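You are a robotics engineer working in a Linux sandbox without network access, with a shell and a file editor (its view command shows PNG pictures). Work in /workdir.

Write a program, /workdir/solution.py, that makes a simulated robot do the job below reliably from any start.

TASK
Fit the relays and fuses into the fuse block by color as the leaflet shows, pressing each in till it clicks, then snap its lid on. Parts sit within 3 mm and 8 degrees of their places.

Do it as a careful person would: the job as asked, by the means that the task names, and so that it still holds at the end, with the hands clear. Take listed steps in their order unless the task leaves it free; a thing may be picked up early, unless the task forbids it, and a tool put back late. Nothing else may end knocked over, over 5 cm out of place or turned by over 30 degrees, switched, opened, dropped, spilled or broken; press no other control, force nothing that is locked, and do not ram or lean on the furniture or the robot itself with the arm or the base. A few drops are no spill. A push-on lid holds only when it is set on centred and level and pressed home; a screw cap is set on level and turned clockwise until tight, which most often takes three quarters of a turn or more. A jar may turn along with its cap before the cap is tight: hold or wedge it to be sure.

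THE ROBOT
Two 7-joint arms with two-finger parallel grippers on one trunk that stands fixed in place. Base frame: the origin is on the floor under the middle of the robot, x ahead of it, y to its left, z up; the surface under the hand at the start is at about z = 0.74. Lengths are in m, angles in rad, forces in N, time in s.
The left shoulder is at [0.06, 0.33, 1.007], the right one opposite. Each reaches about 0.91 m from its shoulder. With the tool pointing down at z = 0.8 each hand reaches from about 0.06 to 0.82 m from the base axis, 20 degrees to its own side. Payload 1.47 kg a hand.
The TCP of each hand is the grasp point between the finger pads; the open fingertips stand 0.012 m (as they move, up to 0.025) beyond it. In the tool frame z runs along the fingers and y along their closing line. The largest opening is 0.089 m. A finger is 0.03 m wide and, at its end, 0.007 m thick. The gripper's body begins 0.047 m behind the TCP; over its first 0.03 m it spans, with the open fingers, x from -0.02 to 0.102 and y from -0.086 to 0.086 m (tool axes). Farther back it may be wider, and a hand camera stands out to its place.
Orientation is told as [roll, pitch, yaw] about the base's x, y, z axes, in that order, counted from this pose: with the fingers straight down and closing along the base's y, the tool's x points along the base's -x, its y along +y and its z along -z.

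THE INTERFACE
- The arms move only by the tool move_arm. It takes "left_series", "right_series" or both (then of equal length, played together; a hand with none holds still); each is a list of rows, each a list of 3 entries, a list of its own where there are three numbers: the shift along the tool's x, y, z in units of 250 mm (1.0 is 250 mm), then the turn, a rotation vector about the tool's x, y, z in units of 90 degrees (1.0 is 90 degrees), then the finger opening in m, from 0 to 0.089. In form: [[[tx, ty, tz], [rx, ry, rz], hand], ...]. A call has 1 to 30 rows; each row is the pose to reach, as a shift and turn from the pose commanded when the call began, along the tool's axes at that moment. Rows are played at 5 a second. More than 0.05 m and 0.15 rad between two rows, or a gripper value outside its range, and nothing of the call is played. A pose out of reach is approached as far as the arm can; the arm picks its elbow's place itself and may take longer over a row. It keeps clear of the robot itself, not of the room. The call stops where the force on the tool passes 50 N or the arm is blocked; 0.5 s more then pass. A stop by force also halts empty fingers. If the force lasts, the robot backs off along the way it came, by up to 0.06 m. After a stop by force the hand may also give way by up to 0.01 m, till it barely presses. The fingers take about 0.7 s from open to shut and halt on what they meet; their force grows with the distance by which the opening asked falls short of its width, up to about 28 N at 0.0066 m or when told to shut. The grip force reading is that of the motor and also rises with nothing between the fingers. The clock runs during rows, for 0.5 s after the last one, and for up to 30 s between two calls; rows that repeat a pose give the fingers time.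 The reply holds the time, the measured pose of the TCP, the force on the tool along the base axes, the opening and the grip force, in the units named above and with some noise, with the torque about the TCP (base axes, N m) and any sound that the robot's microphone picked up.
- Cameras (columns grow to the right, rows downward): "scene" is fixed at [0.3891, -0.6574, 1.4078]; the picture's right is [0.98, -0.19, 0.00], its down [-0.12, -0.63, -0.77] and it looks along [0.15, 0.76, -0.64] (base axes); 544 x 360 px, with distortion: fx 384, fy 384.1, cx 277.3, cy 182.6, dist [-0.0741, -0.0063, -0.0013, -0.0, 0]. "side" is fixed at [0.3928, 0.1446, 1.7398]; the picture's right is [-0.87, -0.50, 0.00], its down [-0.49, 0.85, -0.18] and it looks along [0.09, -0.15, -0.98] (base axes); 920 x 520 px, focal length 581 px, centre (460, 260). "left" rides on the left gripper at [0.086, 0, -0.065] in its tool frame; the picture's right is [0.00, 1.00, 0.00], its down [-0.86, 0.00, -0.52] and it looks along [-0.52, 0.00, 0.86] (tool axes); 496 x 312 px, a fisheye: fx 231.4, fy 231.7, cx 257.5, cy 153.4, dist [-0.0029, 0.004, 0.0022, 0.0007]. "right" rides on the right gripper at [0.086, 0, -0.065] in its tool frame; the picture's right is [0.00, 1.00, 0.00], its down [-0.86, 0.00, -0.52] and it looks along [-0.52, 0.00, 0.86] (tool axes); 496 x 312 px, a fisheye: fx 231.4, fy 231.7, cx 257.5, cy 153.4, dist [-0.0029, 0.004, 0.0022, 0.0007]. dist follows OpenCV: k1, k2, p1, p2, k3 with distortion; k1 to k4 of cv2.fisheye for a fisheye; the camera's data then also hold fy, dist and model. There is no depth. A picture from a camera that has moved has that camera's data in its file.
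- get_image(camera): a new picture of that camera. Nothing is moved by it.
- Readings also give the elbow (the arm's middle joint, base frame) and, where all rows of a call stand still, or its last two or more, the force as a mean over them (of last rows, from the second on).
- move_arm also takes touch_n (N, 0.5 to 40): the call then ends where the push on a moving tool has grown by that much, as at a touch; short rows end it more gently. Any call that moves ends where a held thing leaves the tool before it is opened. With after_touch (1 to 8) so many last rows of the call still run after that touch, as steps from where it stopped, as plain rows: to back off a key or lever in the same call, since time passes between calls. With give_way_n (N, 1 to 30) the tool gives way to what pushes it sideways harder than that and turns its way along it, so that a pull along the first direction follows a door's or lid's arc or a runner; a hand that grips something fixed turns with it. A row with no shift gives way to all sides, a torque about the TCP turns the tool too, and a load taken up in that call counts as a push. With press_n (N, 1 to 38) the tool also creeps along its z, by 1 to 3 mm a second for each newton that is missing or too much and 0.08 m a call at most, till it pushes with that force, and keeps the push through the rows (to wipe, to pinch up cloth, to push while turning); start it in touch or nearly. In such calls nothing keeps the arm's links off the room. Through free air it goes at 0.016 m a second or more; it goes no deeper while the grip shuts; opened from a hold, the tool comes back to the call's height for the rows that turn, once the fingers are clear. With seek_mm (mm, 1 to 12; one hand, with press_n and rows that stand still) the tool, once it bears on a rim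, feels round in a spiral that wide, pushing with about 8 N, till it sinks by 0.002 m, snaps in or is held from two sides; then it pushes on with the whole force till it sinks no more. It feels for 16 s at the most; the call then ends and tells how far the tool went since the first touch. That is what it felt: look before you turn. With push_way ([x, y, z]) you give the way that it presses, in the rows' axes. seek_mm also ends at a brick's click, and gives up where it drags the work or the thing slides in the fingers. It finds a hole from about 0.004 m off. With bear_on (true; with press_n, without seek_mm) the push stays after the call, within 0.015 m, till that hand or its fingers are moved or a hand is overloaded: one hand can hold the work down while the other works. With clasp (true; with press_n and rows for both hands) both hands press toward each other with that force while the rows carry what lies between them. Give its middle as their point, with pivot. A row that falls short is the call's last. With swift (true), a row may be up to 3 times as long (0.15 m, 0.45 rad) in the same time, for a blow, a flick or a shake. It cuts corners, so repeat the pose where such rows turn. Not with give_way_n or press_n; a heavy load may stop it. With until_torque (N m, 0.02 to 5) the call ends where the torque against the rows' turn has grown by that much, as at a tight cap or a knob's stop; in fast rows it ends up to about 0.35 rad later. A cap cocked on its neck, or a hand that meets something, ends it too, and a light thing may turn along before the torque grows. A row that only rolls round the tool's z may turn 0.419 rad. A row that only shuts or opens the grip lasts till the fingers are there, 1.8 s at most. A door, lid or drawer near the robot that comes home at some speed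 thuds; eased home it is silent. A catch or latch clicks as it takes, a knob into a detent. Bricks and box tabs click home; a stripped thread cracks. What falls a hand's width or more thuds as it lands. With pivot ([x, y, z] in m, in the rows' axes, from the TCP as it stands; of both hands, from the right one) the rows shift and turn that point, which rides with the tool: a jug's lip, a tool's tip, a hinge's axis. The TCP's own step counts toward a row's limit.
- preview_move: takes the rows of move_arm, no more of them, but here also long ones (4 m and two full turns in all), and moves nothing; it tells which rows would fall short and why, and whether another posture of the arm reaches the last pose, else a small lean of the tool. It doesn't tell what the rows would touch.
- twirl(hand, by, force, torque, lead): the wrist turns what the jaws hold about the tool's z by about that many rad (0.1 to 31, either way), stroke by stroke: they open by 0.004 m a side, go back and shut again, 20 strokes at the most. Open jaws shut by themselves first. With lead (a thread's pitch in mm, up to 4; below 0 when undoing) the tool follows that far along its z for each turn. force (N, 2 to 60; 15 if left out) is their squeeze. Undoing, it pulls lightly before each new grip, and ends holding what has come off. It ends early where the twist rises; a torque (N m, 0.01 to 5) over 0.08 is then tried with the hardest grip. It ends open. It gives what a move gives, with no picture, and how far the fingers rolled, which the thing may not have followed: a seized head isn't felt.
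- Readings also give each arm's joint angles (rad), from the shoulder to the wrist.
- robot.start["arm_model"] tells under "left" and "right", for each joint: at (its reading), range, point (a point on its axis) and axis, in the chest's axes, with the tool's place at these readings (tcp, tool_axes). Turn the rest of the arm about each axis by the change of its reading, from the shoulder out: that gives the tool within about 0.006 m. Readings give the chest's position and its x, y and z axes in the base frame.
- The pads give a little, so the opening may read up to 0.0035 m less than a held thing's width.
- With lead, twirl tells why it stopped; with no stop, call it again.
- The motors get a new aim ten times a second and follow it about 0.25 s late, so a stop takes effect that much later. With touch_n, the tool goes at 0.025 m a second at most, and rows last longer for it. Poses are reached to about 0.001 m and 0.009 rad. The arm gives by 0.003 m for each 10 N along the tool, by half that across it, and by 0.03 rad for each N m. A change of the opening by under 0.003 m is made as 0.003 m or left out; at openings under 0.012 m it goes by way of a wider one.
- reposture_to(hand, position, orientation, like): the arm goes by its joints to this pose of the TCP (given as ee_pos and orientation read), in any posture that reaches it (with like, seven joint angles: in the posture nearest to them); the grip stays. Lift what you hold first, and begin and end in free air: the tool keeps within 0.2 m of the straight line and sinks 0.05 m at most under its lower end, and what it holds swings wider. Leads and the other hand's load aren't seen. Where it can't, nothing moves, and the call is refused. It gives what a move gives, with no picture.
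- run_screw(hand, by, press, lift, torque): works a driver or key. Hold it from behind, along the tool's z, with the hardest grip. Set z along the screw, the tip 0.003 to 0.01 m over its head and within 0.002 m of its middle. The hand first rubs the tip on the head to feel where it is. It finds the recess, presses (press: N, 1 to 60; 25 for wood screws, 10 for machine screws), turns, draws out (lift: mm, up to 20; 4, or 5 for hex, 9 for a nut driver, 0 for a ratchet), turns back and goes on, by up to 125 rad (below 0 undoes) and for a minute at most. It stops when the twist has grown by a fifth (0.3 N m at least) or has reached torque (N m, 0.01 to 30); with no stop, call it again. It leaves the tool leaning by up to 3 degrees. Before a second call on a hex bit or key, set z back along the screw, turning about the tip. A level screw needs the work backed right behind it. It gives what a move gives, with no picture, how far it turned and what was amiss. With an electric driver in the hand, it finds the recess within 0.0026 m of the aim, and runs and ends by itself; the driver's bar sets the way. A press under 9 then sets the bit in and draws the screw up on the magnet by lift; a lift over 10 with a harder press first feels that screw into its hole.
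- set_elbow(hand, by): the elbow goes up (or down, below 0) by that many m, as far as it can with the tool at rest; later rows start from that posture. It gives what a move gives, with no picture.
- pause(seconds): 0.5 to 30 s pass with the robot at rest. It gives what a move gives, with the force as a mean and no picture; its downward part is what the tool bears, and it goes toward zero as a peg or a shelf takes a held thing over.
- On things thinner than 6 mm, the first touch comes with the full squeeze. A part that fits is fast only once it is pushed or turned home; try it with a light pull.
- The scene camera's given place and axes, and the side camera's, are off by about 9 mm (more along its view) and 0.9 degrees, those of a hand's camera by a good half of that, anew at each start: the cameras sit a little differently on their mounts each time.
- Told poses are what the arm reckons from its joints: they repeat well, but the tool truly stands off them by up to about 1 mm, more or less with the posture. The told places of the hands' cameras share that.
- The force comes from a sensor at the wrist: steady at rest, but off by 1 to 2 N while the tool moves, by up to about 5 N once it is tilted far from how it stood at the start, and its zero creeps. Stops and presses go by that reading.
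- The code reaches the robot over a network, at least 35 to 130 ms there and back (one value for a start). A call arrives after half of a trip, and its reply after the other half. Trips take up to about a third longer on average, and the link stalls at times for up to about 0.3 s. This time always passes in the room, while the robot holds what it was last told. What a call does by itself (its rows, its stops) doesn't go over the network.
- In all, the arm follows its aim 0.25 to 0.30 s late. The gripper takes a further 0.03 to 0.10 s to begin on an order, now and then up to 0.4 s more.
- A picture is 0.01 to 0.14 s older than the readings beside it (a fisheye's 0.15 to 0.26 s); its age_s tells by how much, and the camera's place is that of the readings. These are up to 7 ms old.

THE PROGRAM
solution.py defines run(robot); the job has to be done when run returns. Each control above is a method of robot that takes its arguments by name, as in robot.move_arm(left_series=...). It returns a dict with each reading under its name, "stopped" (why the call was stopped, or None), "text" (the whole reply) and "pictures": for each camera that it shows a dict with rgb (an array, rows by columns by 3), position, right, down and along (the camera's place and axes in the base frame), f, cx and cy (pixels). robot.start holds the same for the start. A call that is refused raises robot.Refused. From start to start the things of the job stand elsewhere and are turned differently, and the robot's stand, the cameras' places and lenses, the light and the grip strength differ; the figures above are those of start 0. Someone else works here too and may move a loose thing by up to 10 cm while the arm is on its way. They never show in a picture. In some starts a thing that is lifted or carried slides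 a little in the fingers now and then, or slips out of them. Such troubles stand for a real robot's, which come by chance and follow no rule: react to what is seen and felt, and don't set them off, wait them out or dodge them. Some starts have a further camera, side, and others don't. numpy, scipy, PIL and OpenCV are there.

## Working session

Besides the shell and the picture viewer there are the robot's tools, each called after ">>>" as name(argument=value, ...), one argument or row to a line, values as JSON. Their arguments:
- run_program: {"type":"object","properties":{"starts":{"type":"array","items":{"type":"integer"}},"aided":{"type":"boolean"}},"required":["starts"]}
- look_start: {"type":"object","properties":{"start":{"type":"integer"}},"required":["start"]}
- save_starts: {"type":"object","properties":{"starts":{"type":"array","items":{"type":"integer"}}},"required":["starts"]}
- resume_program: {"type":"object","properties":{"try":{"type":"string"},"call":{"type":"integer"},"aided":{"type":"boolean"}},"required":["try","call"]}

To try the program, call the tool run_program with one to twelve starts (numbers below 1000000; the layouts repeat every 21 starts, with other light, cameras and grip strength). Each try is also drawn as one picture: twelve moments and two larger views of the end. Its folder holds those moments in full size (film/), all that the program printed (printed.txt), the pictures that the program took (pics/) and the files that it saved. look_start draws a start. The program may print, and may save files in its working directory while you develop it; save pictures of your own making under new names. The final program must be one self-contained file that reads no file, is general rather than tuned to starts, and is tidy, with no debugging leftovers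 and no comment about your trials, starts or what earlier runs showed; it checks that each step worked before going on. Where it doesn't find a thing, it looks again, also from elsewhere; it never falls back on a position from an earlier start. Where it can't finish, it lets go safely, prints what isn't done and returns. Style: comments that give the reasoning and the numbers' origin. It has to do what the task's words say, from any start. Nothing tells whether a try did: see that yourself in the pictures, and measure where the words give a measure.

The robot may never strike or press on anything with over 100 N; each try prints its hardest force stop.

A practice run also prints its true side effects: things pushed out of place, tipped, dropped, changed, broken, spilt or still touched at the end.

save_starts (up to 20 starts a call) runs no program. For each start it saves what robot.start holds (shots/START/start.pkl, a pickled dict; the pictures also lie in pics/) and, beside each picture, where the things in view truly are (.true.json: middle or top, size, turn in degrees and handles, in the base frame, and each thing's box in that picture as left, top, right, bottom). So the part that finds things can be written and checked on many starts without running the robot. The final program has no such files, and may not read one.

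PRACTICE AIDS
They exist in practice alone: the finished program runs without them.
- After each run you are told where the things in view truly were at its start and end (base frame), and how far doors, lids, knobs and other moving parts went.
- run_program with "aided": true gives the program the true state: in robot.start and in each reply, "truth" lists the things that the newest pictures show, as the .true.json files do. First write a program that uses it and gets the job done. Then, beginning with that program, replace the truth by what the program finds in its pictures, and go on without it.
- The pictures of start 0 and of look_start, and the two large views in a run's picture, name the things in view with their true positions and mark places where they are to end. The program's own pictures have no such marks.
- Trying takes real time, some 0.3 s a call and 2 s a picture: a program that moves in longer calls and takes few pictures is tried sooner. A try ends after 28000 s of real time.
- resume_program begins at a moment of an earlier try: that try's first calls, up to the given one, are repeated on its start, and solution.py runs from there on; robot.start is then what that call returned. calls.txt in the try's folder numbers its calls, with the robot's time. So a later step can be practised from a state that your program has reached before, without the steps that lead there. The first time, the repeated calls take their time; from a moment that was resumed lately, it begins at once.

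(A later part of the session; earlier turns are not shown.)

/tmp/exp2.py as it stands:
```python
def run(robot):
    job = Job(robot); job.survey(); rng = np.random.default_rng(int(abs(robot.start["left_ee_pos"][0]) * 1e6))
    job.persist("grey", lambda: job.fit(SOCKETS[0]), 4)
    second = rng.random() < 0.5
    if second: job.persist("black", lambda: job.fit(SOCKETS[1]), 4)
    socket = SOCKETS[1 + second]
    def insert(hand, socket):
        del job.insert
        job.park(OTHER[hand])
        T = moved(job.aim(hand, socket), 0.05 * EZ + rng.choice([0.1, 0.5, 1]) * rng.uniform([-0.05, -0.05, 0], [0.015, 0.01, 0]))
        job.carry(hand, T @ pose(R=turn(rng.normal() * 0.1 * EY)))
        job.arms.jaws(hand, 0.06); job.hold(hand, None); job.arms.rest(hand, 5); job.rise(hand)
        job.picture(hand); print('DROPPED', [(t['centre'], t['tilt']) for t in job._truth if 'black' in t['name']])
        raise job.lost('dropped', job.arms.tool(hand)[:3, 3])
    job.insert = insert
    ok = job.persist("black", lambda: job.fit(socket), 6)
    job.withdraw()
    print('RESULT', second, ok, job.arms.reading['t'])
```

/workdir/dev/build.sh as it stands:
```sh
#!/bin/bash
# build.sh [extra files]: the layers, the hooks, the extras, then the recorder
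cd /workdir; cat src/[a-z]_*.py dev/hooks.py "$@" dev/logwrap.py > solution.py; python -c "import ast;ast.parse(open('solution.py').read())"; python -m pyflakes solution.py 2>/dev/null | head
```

```bash
cd /workdir && dev/build.sh /tmp/exp2.py
```

```text
(no output)
```

>>> run_program(
  starts=[1003,1009,1004,1011,1012,1013,1014,1015],
  aided=true,
)

```text
start 1003: the program ran to its end; ended at 398 s after 240 calls; force stops 0; side effects: none; picture: runs/051_start1003/film.png
truly, at the start (base frame, m): red fuse middle [0.685, 0.357, 0.744], turned 145.0 degrees; yellow fuse middle [0.591, 0.377, 0.744], turned -66.0 degrees; blue fuse middle [0.737, 0.34, 0.744], turned -166.0 degrees; green fuse middle [0.549, 0.338, 0.744], turned -124.0 degrees; brown fuse middle [0.471, 0.275, 0.744], turned 73.0 degrees; orange fuse middle [0.63, 0.377, 0.744], turned -177.0 degrees; white fuse middle [0.832, 0.354, 0.744], turned -143.0 degrees; black relay middle [0.701, -0.125, 0.764], turned 0.0 degrees; grey relay middle [0.473, 0.028, 0.754], turned -69.0 degrees; black relay middle [0.447, -0.047, 0.754], turned 28.0 degrees; purple relay middle [0.759, -0.068, 0.748], turned -68.0 degrees; teal relay middle [0.645, -0.069, 0.748], turned 62.0 degrees; fuse block lid middle [0.716, 0.089, 0.767], turned -88.0 degrees; spacer sleeve middle [0.553, -0.34, 0.751], turned -90.0 degrees; decoy wing middle [0.516, 0.65, 0.759], turned 180.0 degrees; carbon drag washer middle [0.63, -0.343, 0.761], turned -90.0 degrees
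truly, at the end (base frame, m): red fuse middle [0.685, 0.357, 0.744], turned 145.0 degrees; yellow fuse middle [0.591, 0.377, 0.744], turned -66.0 degrees; blue fuse middle [0.737, 0.34, 0.744], turned -166.0 degrees; green fuse middle [0.549, 0.338, 0.744], turned -124.0 degrees; brown fuse middle [0.471, 0.275, 0.744], turned 73.0 degrees; orange fuse middle [0.63, 0.377, 0.744], turned -177.0 degrees; white fuse middle [0.832, 0.354, 0.744], turned -143.0 degrees; black relay middle [0.615, 0.162, 0.777], turned 90.0 degrees; grey relay middle [0.615, 0.116, 0.777], turned 90.0 degrees; black relay middle [0.608, 0.215, 0.757], turned 0.0 degrees; purple relay middle [0.759, -0.068, 0.748], turned -68.0 degrees; teal relay middle [0.645, -0.069, 0.748], turned 62.0 degrees; fuse block lid middle [0.717, 0.089, 0.767], turned -88.0 degrees; main gear middle [0.553, -0.415, 0.744], turned -90.0 degrees; spacer sleeve middle [0.553, -0.34, 0.751], turned -90.0 degrees; decoy wing middle [0.516, 0.65, 0.759], turned 180.0 degrees
 193 TROUBLE black dropped 
 240 RESULT False True 398.2

start 1009: the program ran to its end; ended at 418 s after 255 calls; force stops 0; side effects: none; picture: runs/051_start1009/film.png
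truly, at the start (base frame, m): red fuse middle [0.697, 0.196, 0.744], turned 168.0 degrees; yellow fuse middle [0.404, 0.098, 0.744], turned 19.0 degrees; blue fuse middle [0.755, 0.189, 0.744], turned 65.0 degrees; green fuse middle [0.524, 0.164, 0.748], turned 151.0 degrees; brown fuse middle [0.312, 0.131, 0.744], turned -169.0 degrees; orange fuse middle [0.613, 0.127, 0.744], turned -62.0 degrees; white fuse middle [0.639, 0.188, 0.744], turned -102.0 degrees; black relay middle [0.612, -0.275, 0.754], turned 87.0 degrees; grey relay middle [0.47, -0.249, 0.754], turned -162.0 degrees; black relay middle [0.343, -0.165, 0.754], turned 43.0 degrees; purple relay middle [0.757, -0.263, 0.748], turned 2.0 degrees; teal relay middle [0.633, -0.211, 0.748], turned 6.0 degrees; fuse block lid middle [0.7, 0.03, 0.767], turned -90.0 degrees; spacer sleeve middle [0.503, -0.39, 0.751], turned -90.0 degrees
truly, at the end (base frame, m): red fuse middle [0.697, 0.196, 0.744], turned 168.0 degrees; yellow fuse middle [0.404, 0.098, 0.744], turned 19.0 degrees; blue fuse middle [0.755, 0.189, 0.744], turned 65.0 degrees; green fuse middle [0.519, 0.164, 0.745], turned 149.0 degrees; brown fuse middle [0.312, 0.131, 0.744], turned -169.0 degrees; orange fuse middle [0.613, 0.127, 0.744], turned -62.0 degrees; white fuse middle [0.639, 0.188, 0.744], turned -102.0 degrees; black relay middle [0.565, 0.112, 0.777], turned -90.0 degrees; grey relay middle [0.565, 0.066, 0.777], turned 90.0 degrees; black relay middle [0.574, 0.189, 0.754], turned -36.0 degrees; purple relay middle [0.757, -0.263, 0.748], turned 2.0 degrees; teal relay middle [0.633, -0.211, 0.748], turned 6.0 degrees; fuse block lid middle [0.7, 0.03, 0.767], turned -90.0 degrees; main gear middle [0.503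, -0.465, 0.744], turned -90.0 degrees; spacer sleeve middle [0.503, -0.39, 0.751], turned -90.0 degrees; decoy wing middle [0.466, 0.6, 0.759], turned -180.0 degrees
 192 TROUBLE black dropped 
 255 RESULT False True 417.6

start 1004: the program ran to its end; ended at 574 s after 336 calls; force stops 0; side effects: none; picture: runs/051_start1004/film.png
truly, at the start (base frame, m): red fuse middle [0.672, 0.135, 0.744], turned -62.0 degrees; yellow fuse middle [0.529, 0.117, 0.749], turned 101.0 degrees; blue fuse middle [0.713, 0.185, 0.762], turned 0.0 degrees; green fuse middle [0.553, 0.185, 0.762], turned 0.0 degrees; brown fuse middle [0.372, 0.08, 0.744], turned 11.0 degrees; orange fuse middle [0.608, 0.134, 0.744], turned -51.0 degrees; white fuse middle [0.773, 0.228, 0.744], turned 63.0 degrees; black relay middle [0.626, -0.171, 0.754], turned -153.0 degrees; grey relay middle [0.633, -0.287, 0.754], turned 179.0 degrees; black relay middle [0.375, -0.063, 0.754], turned 76.0 degrees; purple relay middle [0.718, -0.17, 0.748], turned 163.0 degrees; teal relay middle [0.561, -0.29, 0.748], turned -65.0 degrees; fuse block lid middle [0.694, -0.013, 0.767], turned -85.0 degrees; decoy wing middle [0.466, 0.55, 0.759], turned -180.0 degrees; spacer sleeve middle [0.503, -0.44, 0.751], turned -90.0 degrees
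truly, at the end (base frame, m): red fuse middle [0.672, 0.135, 0.744], turned -62.0 degrees; yellow fuse middle [0.529, 0.117, 0.749], turned 101.0 degrees; blue fuse middle [0.713, 0.185, 0.762], turned 0.0 degrees; green fuse middle [0.553, 0.185, 0.762], turned 0.0 degrees; brown fuse middle [0.372, 0.08, 0.744], turned 11.0 degrees; orange fuse middle [0.608, 0.134, 0.744], turned -51.0 degrees; white fuse middle [0.773, 0.228, 0.744], turned 63.0 degrees; black relay middle [0.62, -0.009, 0.754], turned -100.0 degrees; grey relay middle [0.565, 0.016, 0.777], turned -90.0 degrees; black relay middle [0.565, 0.062, 0.777], turned -90.0 degrees; purple relay middle [0.718, -0.17, 0.748], turned 163.0 degrees; teal relay middle [0.561, -0.29, 0.748], turned -65.0 degrees; fuse block lid middle [0.701, -0.013, 0.767], turned -86.0 degrees; decoy wing middle [0.466, 0.55, 0.759], turned -180.0 degrees; spacer sleeve middle [0.503, -0.44, 0.751], turned -90.0 degrees; main gear middle [0.503, -0.515, 0.744], turned -90.0 degrees
 265 TROUBLE black dropped 
 306 TROUBLE black the fingers can't get at it 
 313 TROUBLE black the fingers can't get at it 
 334 TROUBLE black the fingers can't get at it 
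 336 RESULT True False 574.3

start 1011: the program ran to its end; ended at 662 s after 390 calls; force stops 0; side effects: none; picture: runs/051_start1011/film.png
truly, at the start (base frame, m): red fuse middle [0.52, 0.206, 0.744], turned 139.0 degrees; yellow fuse middle [0.341, 0.034, 0.744], turned -171.0 degrees; blue fuse middle [0.727, 0.082, 0.744], turned 8.0 degrees; green fuse middle [0.486, 0.091, 0.744], turned 171.0 degrees; brown fuse middle [0.425, -0.084, 0.744], turned -41.0 degrees; orange fuse middle [0.604, 0.082, 0.744], turned -134.0 degrees; white fuse middle [0.676, 0.18, 0.744], turned -79.0 degrees; black relay middle [0.597, -0.356, 0.754], turned -100.0 degrees; grey relay middle [0.568, -0.233, 0.754], turned -43.0 degrees; black relay middle [0.369, -0.234, 0.754], turned 75.0 degrees; purple relay middle [0.665, -0.351, 0.748], turned -29.0 degrees; teal relay middle [0.654, -0.238, 0.748], turned -2.0 degrees; fuse block lid middle [0.68, -0.08, 0.767], turned -85.0 degrees; carbon drag washer middle [0.58, -0.493, 0.761], turned -90.0 degrees; spacer sleeve middle [0.503, -0.49, 0.751], turned -90.0 degrees; knurled handle nut middle [0.658, -0.485, 0.746], turned -90.0 degrees
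truly, at the end (base frame, m): red fuse middle [0.52, 0.206, 0.744], turned 139.0 degrees; yellow fuse middle [0.341, 0.034, 0.744], turned -171.0 degrees; blue fuse middle [0.727, 0.082, 0.744], turned 8.0 degrees; green fuse middle [0.486, 0.091, 0.744], turned 171.0 degrees; brown fuse middle [0.425, -0.084, 0.744], turned -41.0 degrees; orange fuse middle [0.604, 0.082, 0.744], turned -134.0 degrees; white fuse middle [0.676, 0.18, 0.744], turned -79.0 degrees; black relay middle [0.565, -0.08, 0.777], turned 90.0 degrees; grey relay middle [0.565, -0.034, 0.777], turned -90.0 degrees; black relay middle [0.565, 0.012, 0.777], turned -90.0 degrees; purple relay middle [0.665, -0.351, 0.748], turned -29.0 degrees; teal relay middle [0.654, -0.238, 0.748], turned -2.0 degrees; fuse block lid middle [0.685, -0.079, 0.767], turned -84.0 degrees; decoy wing middle [0.466, 0.5, 0.759], turned -180.0 degrees; spacer sleeve middle [0.503, -0.49, 0.751], turned -90.0 degrees; main gear middle [0.503, -0.565, 0.744], turned -90.0 degrees
 242 TROUBLE black dropped 
 390 RESULT True True 661.6

start 1012: the program ran to its end; ended at 413 s after 239 calls; force stops 0; side effects: none; picture: runs/051_start1012/film.png
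truly, at the start (base frame, m): red fuse middle [0.63, 0.292, 0.744], turned 102.0 degrees; yellow fuse middle [0.373, 0.077, 0.744], turned 13.0 degrees; blue fuse middle [0.744, 0.226, 0.744], turned 82.0 degrees; green fuse middle [0.544, 0.16, 0.751], turned 99.0 degrees; brown fuse middle [0.403, 0.133, 0.744], turned 100.0 degrees; orange fuse middle [0.596, 0.179, 0.744], turned 50.0 degrees; white fuse middle [0.707, 0.296, 0.744], turned 82.0 degrees; black relay middle [0.666, -0.22, 0.754], turned 160.0 degrees; grey relay middle [0.614, -0.29, 0.754], turned -126.0 degrees; black relay middle [0.418, -0.216, 0.754], turned 34.0 degrees; purple relay middle [0.809, -0.228, 0.748], turned -82.0 degrees; teal relay middle [0.683, -0.107, 0.748], turned -7.0 degrees; fuse block lid middle [0.698, 0.048, 0.767], turned -88.0 degrees; decoy wing middle [0.466, 0.6, 0.759], turned -180.0 degrees; decoy battery middle [0.713, 0.521, 0.757], turned 0.0 degrees; decoy battery middle [0.713, 0.583, 0.757], turned 0.0 degrees
truly, at the end (base frame, m): red fuse middle [0.63, 0.292, 0.744], turned 102.0 degrees; yellow fuse middle [0.373, 0.077, 0.744], turned 13.0 degrees; blue fuse middle [0.744, 0.226, 0.744], turned 82.0 degrees; green fuse middle [0.544, 0.16, 0.751], turned 99.0 degrees; brown fuse middle [0.403, 0.133, 0.744], turned 100.0 degrees; orange fuse middle [0.58, 0.184, 0.744], turned 69.0 degrees; white fuse middle [0.707, 0.296, 0.744], turned 82.0 degrees; black relay middle [0.565, 0.112, 0.777], turned -90.0 degrees; grey relay middle [0.565, 0.066, 0.777], turned -90.0 degrees; black relay middle [0.62, 0.197, 0.754], turned 27.0 degrees; purple relay middle [0.809, -0.228, 0.748], turned -82.0 degrees; teal relay middle [0.683, -0.107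, 0.748], turned -7.0 degrees; fuse block lid middle [0.708, 0.05, 0.767], turned -93.0 degrees; main gear middle [0.503, -0.465, 0.744], turned -90.0 degrees; spacer sleeve middle [0.503, -0.39, 0.751], turned -90.0 degrees; decoy wing middle [0.466, 0.6, 0.759], turned -180.0 degrees
 177 TROUBLE black dropped 
 239 RESULT False True 413.3

start 1013: the program ran to its end; ended at 531 s after 300 calls; force stops 0; side effects: none; picture: runs/051_start1013/film.png
truly, at the start (base frame, m): red fuse middle [0.683, 0.201, 0.744], turned 137.0 degrees; yellow fuse middle [0.404, 0.099, 0.744], turned 85.0 degrees; blue fuse middle [0.756, 0.093, 0.744], turned -132.0 degrees; green fuse middle [0.447, -0.04, 0.744], turned 35.0 degrees; brown fuse middle [0.409, 0.169, 0.744], turned 162.0 degrees; orange fuse middle [0.546, 0.21, 0.744], turned 88.0 degrees; white fuse middle [0.788, 0.18, 0.744], turned 93.0 degrees; black relay middle [0.651, -0.275, 0.764], turned 0.0 degrees; grey relay middle [0.535, -0.275, 0.764], turned 0.0 degrees; black relay middle [0.396, -0.11, 0.754], turned 23.0 degrees; purple relay middle [0.739, -0.222, 0.748], turned 54.0 degrees; teal relay middle [0.599, -0.222, 0.748], turned 49.0 degrees; fuse block lid middle [0.669, -0.063, 0.767], turned -90.0 degrees; spacer sleeve middle [0.503, -0.49, 0.751], turned -90.0 degrees; carbon drag washer middle [0.58, -0.493, 0.761], turned -90.0 degrees; knurled handle nut middle [0.658, -0.485, 0.746], turned -90.0 degrees
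truly, at the end (base frame, m): red fuse middle [0.683, 0.201, 0.744], turned 137.0 degrees; yellow fuse middle [0.404, 0.099, 0.744], turned 85.0 degrees; blue fuse middle [0.756, 0.093, 0.744], turned -132.0 degrees; green fuse middle [0.447, -0.04, 0.744], turned 35.0 degrees; brown fuse middle [0.409, 0.169, 0.744], turned 162.0 degrees; orange fuse middle [0.546, 0.21, 0.744], turned 88.0 degrees; white fuse middle [0.788, 0.18, 0.744], turned 93.0 degrees; black relay middle [0.359, 0.003, 0.754], turned 30.0 degrees; grey relay middle [0.565, -0.034, 0.777], turned 90.0 degrees; black relay middle [0.565, 0.012, 0.777], turned -90.0 degrees; purple relay middle [0.739, -0.222, 0.748], turned 54.0 degrees; teal relay middle [0.599, -0.222, 0.748], turned 49.0 degrees; fuse block lid middle [0.671, -0.063, 0.767], turned -90.0 degrees; decoy wing middle [0.466, 0.5, 0.759], turned -180.0 degrees; spacer sleeve middle [0.503, -0.49, 0.751], turned -90.0 degrees; main gear middle [0.503, -0.565, 0.744], turned -90.0 degrees
 148 TROUBLE black dropped 
 300 RESULT False True 531.3

start 1014: the program ran to its end; ended at 653 s after 369 calls; force stops 0; side effects: none; picture: runs/051_start1014/film.png
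truly, at the start (base frame, m): red fuse middle [0.633, 0.185, 0.762], turned 0.0 degrees; yellow fuse middle [0.558, 0.251, 0.744], turned 90.0 degrees; blue fuse middle [0.73, 0.138, 0.744], turned -51.0 degrees; green fuse middle [0.46, -0.002, 0.744], turned 42.0 degrees; brown fuse middle [0.384, 0.18, 0.744], turned 103.0 degrees; orange fuse middle [0.609, 0.129, 0.744], turned 89.0 degrees; white fuse middle [0.696, 0.256, 0.744], turned 67.0 degrees; black relay middle [0.597, -0.282, 0.754], turned -115.0 degrees; grey relay middle [0.535, -0.225, 0.764], turned 0.0 degrees; black relay middle [0.532, -0.322, 0.754], turned 159.0 degrees; purple relay middle [0.685, -0.295, 0.748], turned 179.0 degrees; teal relay middle [0.619, -0.075, 0.748], turned -78.0 degrees; fuse block lid middle [0.7, -0.02, 0.767], turned -90.0 degrees; carbon drag washer middle [0.58, -0.443, 0.761], turned -90.0 degrees; spacer sleeve middle [0.503, -0.44, 0.751], turned -90.0 degrees; knurled handle nut middle [0.658, -0.435, 0.746], turned -90.0 degrees
truly, at the end (base frame, m): red fuse middle [0.633, 0.185, 0.762], turned 0.0 degrees; yellow fuse middle [0.558, 0.251, 0.744], turned 90.0 degrees; blue fuse middle [0.73, 0.138, 0.744], turned -51.0 degrees; green fuse middle [0.46, -0.002, 0.744], turned 42.0 degrees; brown fuse middle [0.384, 0.18, 0.744], turned 103.0 degrees; orange fuse middle [0.609, 0.129, 0.744], turned 89.0 degrees; white fuse middle [0.696, 0.256, 0.744], turned 67.0 degrees; black relay middle [0.565, -0.03, 0.777], turned -90.0 degrees; grey relay middle [0.565, 0.016, 0.777], turned -90.0 degrees; black relay middle [0.565, 0.062, 0.777], turned -90.0 degrees; purple relay middle [0.685, -0.295, 0.748], turned 179.0 degrees; teal relay middle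 [0.619, -0.075, 0.748], turned -78.0 degrees; fuse block lid middle [0.7, -0.02, 0.767], turned -90.0 degrees; decoy wing middle [0.466, 0.55, 0.759], turned -180.0 degrees; spacer sleeve middle [0.503, -0.44, 0.751], turned -90.0 degrees; main gear middle [0.503, -0.515, 0.744], turned -90.0 degrees
 217 TROUBLE black dropped 
 369 RESULT True True 653.1

start 1015: the program ran to its end; ended at 792 s after 465 calls; force stops 0; side effects: none; picture: runs/051_start1015/film.png
truly, at the start (base frame, m): red fuse middle [0.622, 0.16, 0.744], turned -136.0 degrees; yellow fuse middle [0.464, -0.01, 0.744], turned 148.0 degrees; blue fuse middle [0.744, 0.025, 0.744], turned -30.0 degrees; green fuse middle [0.594, 0.046, 0.744], turned 17.0 degrees; brown fuse middle [0.503, 0.124, 0.744], turned -13.0 degrees; orange fuse middle [0.677, 0.017, 0.744], turned -166.0 degrees; white fuse middle [0.768, 0.148, 0.744], turned 171.0 degrees; black relay middle [0.596, -0.411, 0.754], turned -170.0 degrees; grey relay middle [0.585, -0.325, 0.764], turned 0.0 degrees; black relay middle [0.476, -0.256, 0.754], turned 62.0 degrees; purple relay middle [0.747, -0.408, 0.748], turned 23.0 degrees; teal relay middle [0.54, -0.252, 0.748], turned 132.0 degrees; fuse block lid middle [0.727, -0.161, 0.767], turned -93.0 degrees; carbon drag washer middle [0.63, -0.543, 0.761], turned -90.0 degrees; spacer sleeve middle [0.553, -0.54, 0.751], turned -90.0 degrees; knurled handle nut middle [0.708, -0.535, 0.746], turned -90.0 degrees
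truly, at the end (base frame, m): red fuse middle [0.622, 0.16, 0.744], turned -136.0 degrees; yellow fuse middle [0.464, -0.01, 0.744], turned 148.0 degrees; blue fuse middle [0.744, 0.025, 0.744], turned -30.0 degrees; green fuse middle [0.594, 0.046, 0.744], turned 17.0 degrees; brown fuse middle [0.503, 0.124, 0.744], turned -13.0 degrees; orange fuse middle [0.677, 0.017, 0.744], turned -166.0 degrees; white fuse middle [0.768, 0.148, 0.744], turned 171.0 degrees; black relay middle [0.615, -0.13, 0.777], turned 90.0 degrees; grey relay middle [0.615, -0.084, 0.777], turned 90.0 degrees; black relay middle [0.615, -0.038, 0.777], turned -90.0 degrees; purple relay middle [0.747, -0.408, 0.748], turned 23.0 degrees; teal relay middle [0.54, -0.252, 0.748], turned 132.0 degrees; fuse block lid middle [0.727, -0.161, 0.767], turned -93.0 degrees; decoy wing middle [0.516, 0.45, 0.759], turned -180.0 degrees; spacer sleeve middle [0.553, -0.54, 0.751], turned -90.0 degrees; main gear middle [0.553, -0.615, 0.744], turned -90.0 degrees
 199 TROUBLE black the right hand was stopped on its way: stopped in row 14 (right hand): the held thing left 
 275 TROUBLE black dropped 
 465 RESULT True True 792.0
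```

```bash
cd /workdir && for s in 1004 1011 1013 1014 1015; do echo == $s; sed -n '/DROPPED/,$p' runs/051_start$s/debug.txt | grep -v 'press \|~truth\|confirm \|measure\|taker\|gap\|TROUBLE' | cut -c1-170 | head -22; done
```

```text
== 1004
 265 DROPPED [([0.625, 0.008, 0.754], 90), ([0.565, 0.062, 0.777], 0)]
 265 black: dropped
 275    found black 0.48 [0.624 0.003 0.754] False [0. 1. 0.]
 275 black drag left room 1.0 worth -0.4 t 433.3
 283    refit black [('0.49', [-0.0, 1.0, 0.0], [0.0, 1.0, 0.0]), ('0.49', [-0.0, 1.0, 0.0], [0.0, 1.0, 0.0])]
 283 black drag left room 1.0 worth -0.4 t 454.1
 291    drag left short 3.7 [-0.005 -0.019  0.   ]
 299    refit black [('0.45', [0.0, 1.0, 0.0], [0.0, 1.0, 0.0]), ('0.45', [0.0, 1.0, 0.0], [0.0, 1.0, 0.0])]
 306    refit black [('0.76', [0.0, -0.0, 0.0], [0.0, 1.0, 0.0]), ('0.76', [0.0, -0.0, 0.0], [0.0, 1.0, 0.0])]
 306 black: the fingers can't get at it
 313    refit black [('0.68', [0.0, 0.0, 0.0], [0.0, 1.0, 0.0]), ('0.68', [0.0, 0.0, 0.0], [0.0, 1.0, 0.0])]
 313 black: the fingers can't get at it
 320    refit black [('0.49', [1.0, 2.0, -2.0], [0.05, 0.99, -0.15]), ('0.49', [1.0, 2.0, -2.0], [0.05, 0.99, -0.15])]
 320 black: the fingers can't get at it
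 327    refit black [('0.70', [-0.0, 0.0, 1.0], [0.0, 1.0, 0.0]), ('0.70', [-0.0, 0.0, 1.0], [0.0, 1.0, 0.0])]
 327 black: the fingers can't get at it
 334    refit black [('0.68', [-0.0, -2.0, 0.0], [0.0, 1.0, 0.0]), ('0.68', [-0.0, -2.0, 0.0], [0.0, 1.0, 0.0])]
 334 black: the fingers can't get at it
 336 RESULT True False 574.3
== 1011
 242 DROPPED [([0.616, -0.12, 0.776], 137), ([0.565, 0.012, 0.777], 0)]
 242 black: dropped
 320    on block 0.39 [ 0.596 -0.116  0.79 ]
 320    tumbled 0.38 [ 0.612 -0.12   0.772] [ 0.61  0.05 -0.79]
 320 black move right room 5.2 worth 4.6 t 515.9
 328    take right move short 0.6 [ 0.1 -0.5  0.2]
 336    down 0.3 [0.3 0.  0.9]
 340    refit black [('0.83', [2.0, -3.0, -0.0], [-1.0, 0.0, 0.0]), ('0.77', [2.0, -2.0, -0.0], [0.0, 1.0, 0.0])]
 340 black pass right room 7.0 worth 7.9 t 578.1
 348    take right pass short 1.4 [ 0.  -0.1  0.1]
 381    heard: snap
 390 RESULT True True 661.6
== 1013
 148 DROPPED [([0.592, 0.001, 0.787], 107), ([0.396, -0.11, 0.754], 90)]
 148 black: dropped
 223    on block 0.58 [ 0.584 -0.008  0.79 ]
 223    tumbled 0.33 [ 0.596 -0.002  0.785] [ 0.9   0.26 -0.34]
 223 black move left room 5.1 worth 4.1 t 378.0
 235    take left move short 0.5 [-0.1 -0.4 -0.1]
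 242    down 0.9 [-0.3  0.   0.3]
 246    refit black [('0.54', [1.0, -2.0, -1.0], [-1.0, 0.0, 0.0]), ('0.54', [1.0, -2.0, -1.0], [-1.0, 0.0, 0.0])]
 246 black pass right room 7.0 worth 8.2 t 443.1
 257    take right pass short 0.5 [0.4 0.2 0.1]
 290    heard: snap
 300 RESULT False True 531.3
== 1014
 217 DROPPED [([0.565, -0.024, 0.786], 17), ([0.565, 0.062, 0.777], 0)]
 217 black: dropped
 294    on block 0.52 [ 0.56  -0.009  0.79 ]
 294    tumbled 0.28 [ 0.567 -0.015  0.789] [ 0.11 -0.35  0.93]
 294 black move right room 5.4 worth 5.3 t 501.6
 305    take right move short 0.7 [-0.1  0.9 -0.8]
 313    down -0.8 [-0.1  0.7  0.2]
 317    refit black [('0.60', [-4.0, 1.0, -0.0], [0.0, 1.0, 0.0]), ('0.60', [-4.0, 1.0, -0.0], [0.0, 1.0, 0.0])]
 317 black pass right room 7.0 worth 8.2 t 568.5
 328    take right pass short 0.6 [-0.1  0.  -0.5]
 360    heard: snap
 369 RESULT True True 653.1
== 1015
 275 DROPPED [([0.62, -0.134, 0.79], 128), ([0.615, -0.038, 0.777], 0)]
 275 black: dropped
 357    on block 0.67 [ 0.614 -0.13   0.79 ]
 357    tumbled 0.51 [ 0.617 -0.131  0.785] [-0.58  0.54 -0.61]
 357 black move right room 4.5 worth 3.5 t 587.9
 367    take right move short 0.8 [ 0.2 -0.4  0.3]
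 375    down -0.2 [-0.2 -0.1  0.3]
 379    refit black [('0.74', [4.0, -3.0, -3.0], [0.0, 1.0, 0.0]), ('0.70', [4.0, -3.0, -3.0], [0.0, 1.0, 0.0])]
 379 black pass left room 7.0 worth 8.1 t 649.6
 390    take left pass short 0.8 [-0.1  0.5 -0.2]
 455    heard: snap
 465 RESULT True True 792.0
```

```bash
cd /workdir && cat dev/resume.py; sed -n 55,140p src/a_geometry.py
```

```text
"""resume.py RUN CALL [body file]: builds a solution that goes on from the state noted at or before CALL"""
import sys,pickle,glob,base64,zlib,os
d=glob.glob('/workdir/runs/'+sys.argv[1])[0]
N=pickle.load(open(d+'/notes.pkl','rb'))
if len(sys.argv)<3:
    print([(i,t) for i,t,_ in N]); sys.exit()
i,tag,blob=[n for n in N if n[0]<=int(sys.argv[2])][-1]; print('state of call',i,tag)
body=open(sys.argv[3]).read() if len(sys.argv)>3 else 'def go_on(job): finish(job)\n'
open('/tmp/resume.py','w').write('''
import base64 as _b, zlib as _z
def finish(job): u=job.assemble(); job.withdraw(); print('RESULT',u)
_BLOB=%r
%s
def run(robot):
    robot.start = dict(robot.start, pictures={h: robot.get_image(camera=h)["pictures"][h] for h in HANDS})
    job = Job(robot); _restore(job, _pickle.loads(_z.decompress(_b.b64decode(_BLOB)))['state']); go_on(job)
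'''%(base64.b64encode(zlib.compress(blob)).decode(),body))
os.system('/workdir/dev/build.sh /tmp/resume.py')
def inv(T):
    return np.linalg.inv(T)


def apply(T, points):
    return points @ np.swapaxes(T[..., :3, :3], -1, -2) + T[..., None, :3, 3]


def moved(T, shift):
    """T shifted along the base's axes."""
    return pose(shift) @ T


def stepped(T, step):
    """T shifted and turned along its own axes by six numbers."""
    step = np.asarray(step, float)
    return T @ pose(step[..., :3], turn(step[..., 3:]))


def apart(A, B):
    """Distance and angle between two poses."""
    return (np.linalg.norm(A[:3, 3] - B[:3, 3]),
            Rotation.from_matrix(A[:3, :3].T @ B[:3, :3]).magnitude())


def wrapped(angle):
    return (angle + np.pi) % (2 * np.pi) - np.pi


def box(x, y, z):
    """A box (pose, half sizes) from its ranges in mm."""
    span = np.sort(np.array([x, y, z], float), 1) * MM
    return pose(span.mean(1)), (span[:, 1] - span[:, 0]) / 2


def placed(T, boxes):
    return [(T @ B, half) for B, half in boxes]


def grown(boxes, by):
    return [(B, half + by) for B, half in boxes]


CORNERS = np.array(list(itertools.product((-1, 1), repeat=3)), float)


def corners(b):
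    return apply(b[0], CORNERS * b[1])


def gaps(A, B):
    """Clearance between each box of A and each of B (below 0: they overlap).

    It is the widest gap along the 15 separating axes, which never overstates the distance.
    The poses of A may be stacks.
    """
    Ta, Tb = np.stack([T for T, _ in A], -3)[..., :, None, :, :], np.stack([T for T, _ in B])
    ha, hb = np.stack([h for _, h in A])[:, None], np.stack([h for _, h in B])
    back = np.swapaxes(Ta[..., :3, :3], -1, -2)
    R = back @ Tb[:, :3, :3]
    t = (back @ (Tb[:, :3, 3] - Ta[..., :3, 3])[..., None])[..., 0]
    S = np.abs(R)
    best = np.maximum((np.abs(t) - ha - (S * hb[:, None]).sum(-1)).max(-1),
                      (np.abs((t[..., None] * R).sum(-2)) - hb - (S * ha[..., None]).sum(-2)).max(-1))
    for i, j in itertools.product(range(3), repeat=2):
        k, l, m, n = (i + 1) % 3, (i + 2) % 3, (j + 1) % 3, (j + 2) % 3
        gap = (np.abs(t[..., l] * R[..., k, j] - t[..., k] * R[..., l, j])
               - ha[..., k] * S[..., l, j] - ha[..., l] * S[..., k, j]
               - hb[..., m] * S[..., i, n] - hb[..., n] * S[..., i, m])
        length = np.sqrt(np.maximum(1 - R[..., i, j] ** 2, 0))
        best = np.maximum(best, np.where(length > 0.01, gap / np.maximum(length, 0.01), -1))
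    return best


def first_hit(origin, rays, boxes):
    """For each ray: how many of its lengths away it first meets a box, and which (-1: none)."""
    reach, which = np.full(rays.shape[:-1], np.inf), np.full(rays.shape[:-1], -1)
    for k, (T, half) in enumerate(boxes):
        o, d = (origin - T[:3, 3]) @ T[:3, :3], rays @ T[:3, :3]
        d = np.where(np.abs(d) < 1e-9, 1e-9, d)
        mid, span = -o / d, half / np.abs(d)
        near, far = (mid - span).max(-1), (mid + span).min(-1)
        hit = (near < far) & (near > 0) & (near < reach)
        reach, which = np.where(hit, near, reach), np.where(hit, k, which)
    return reach, which
```

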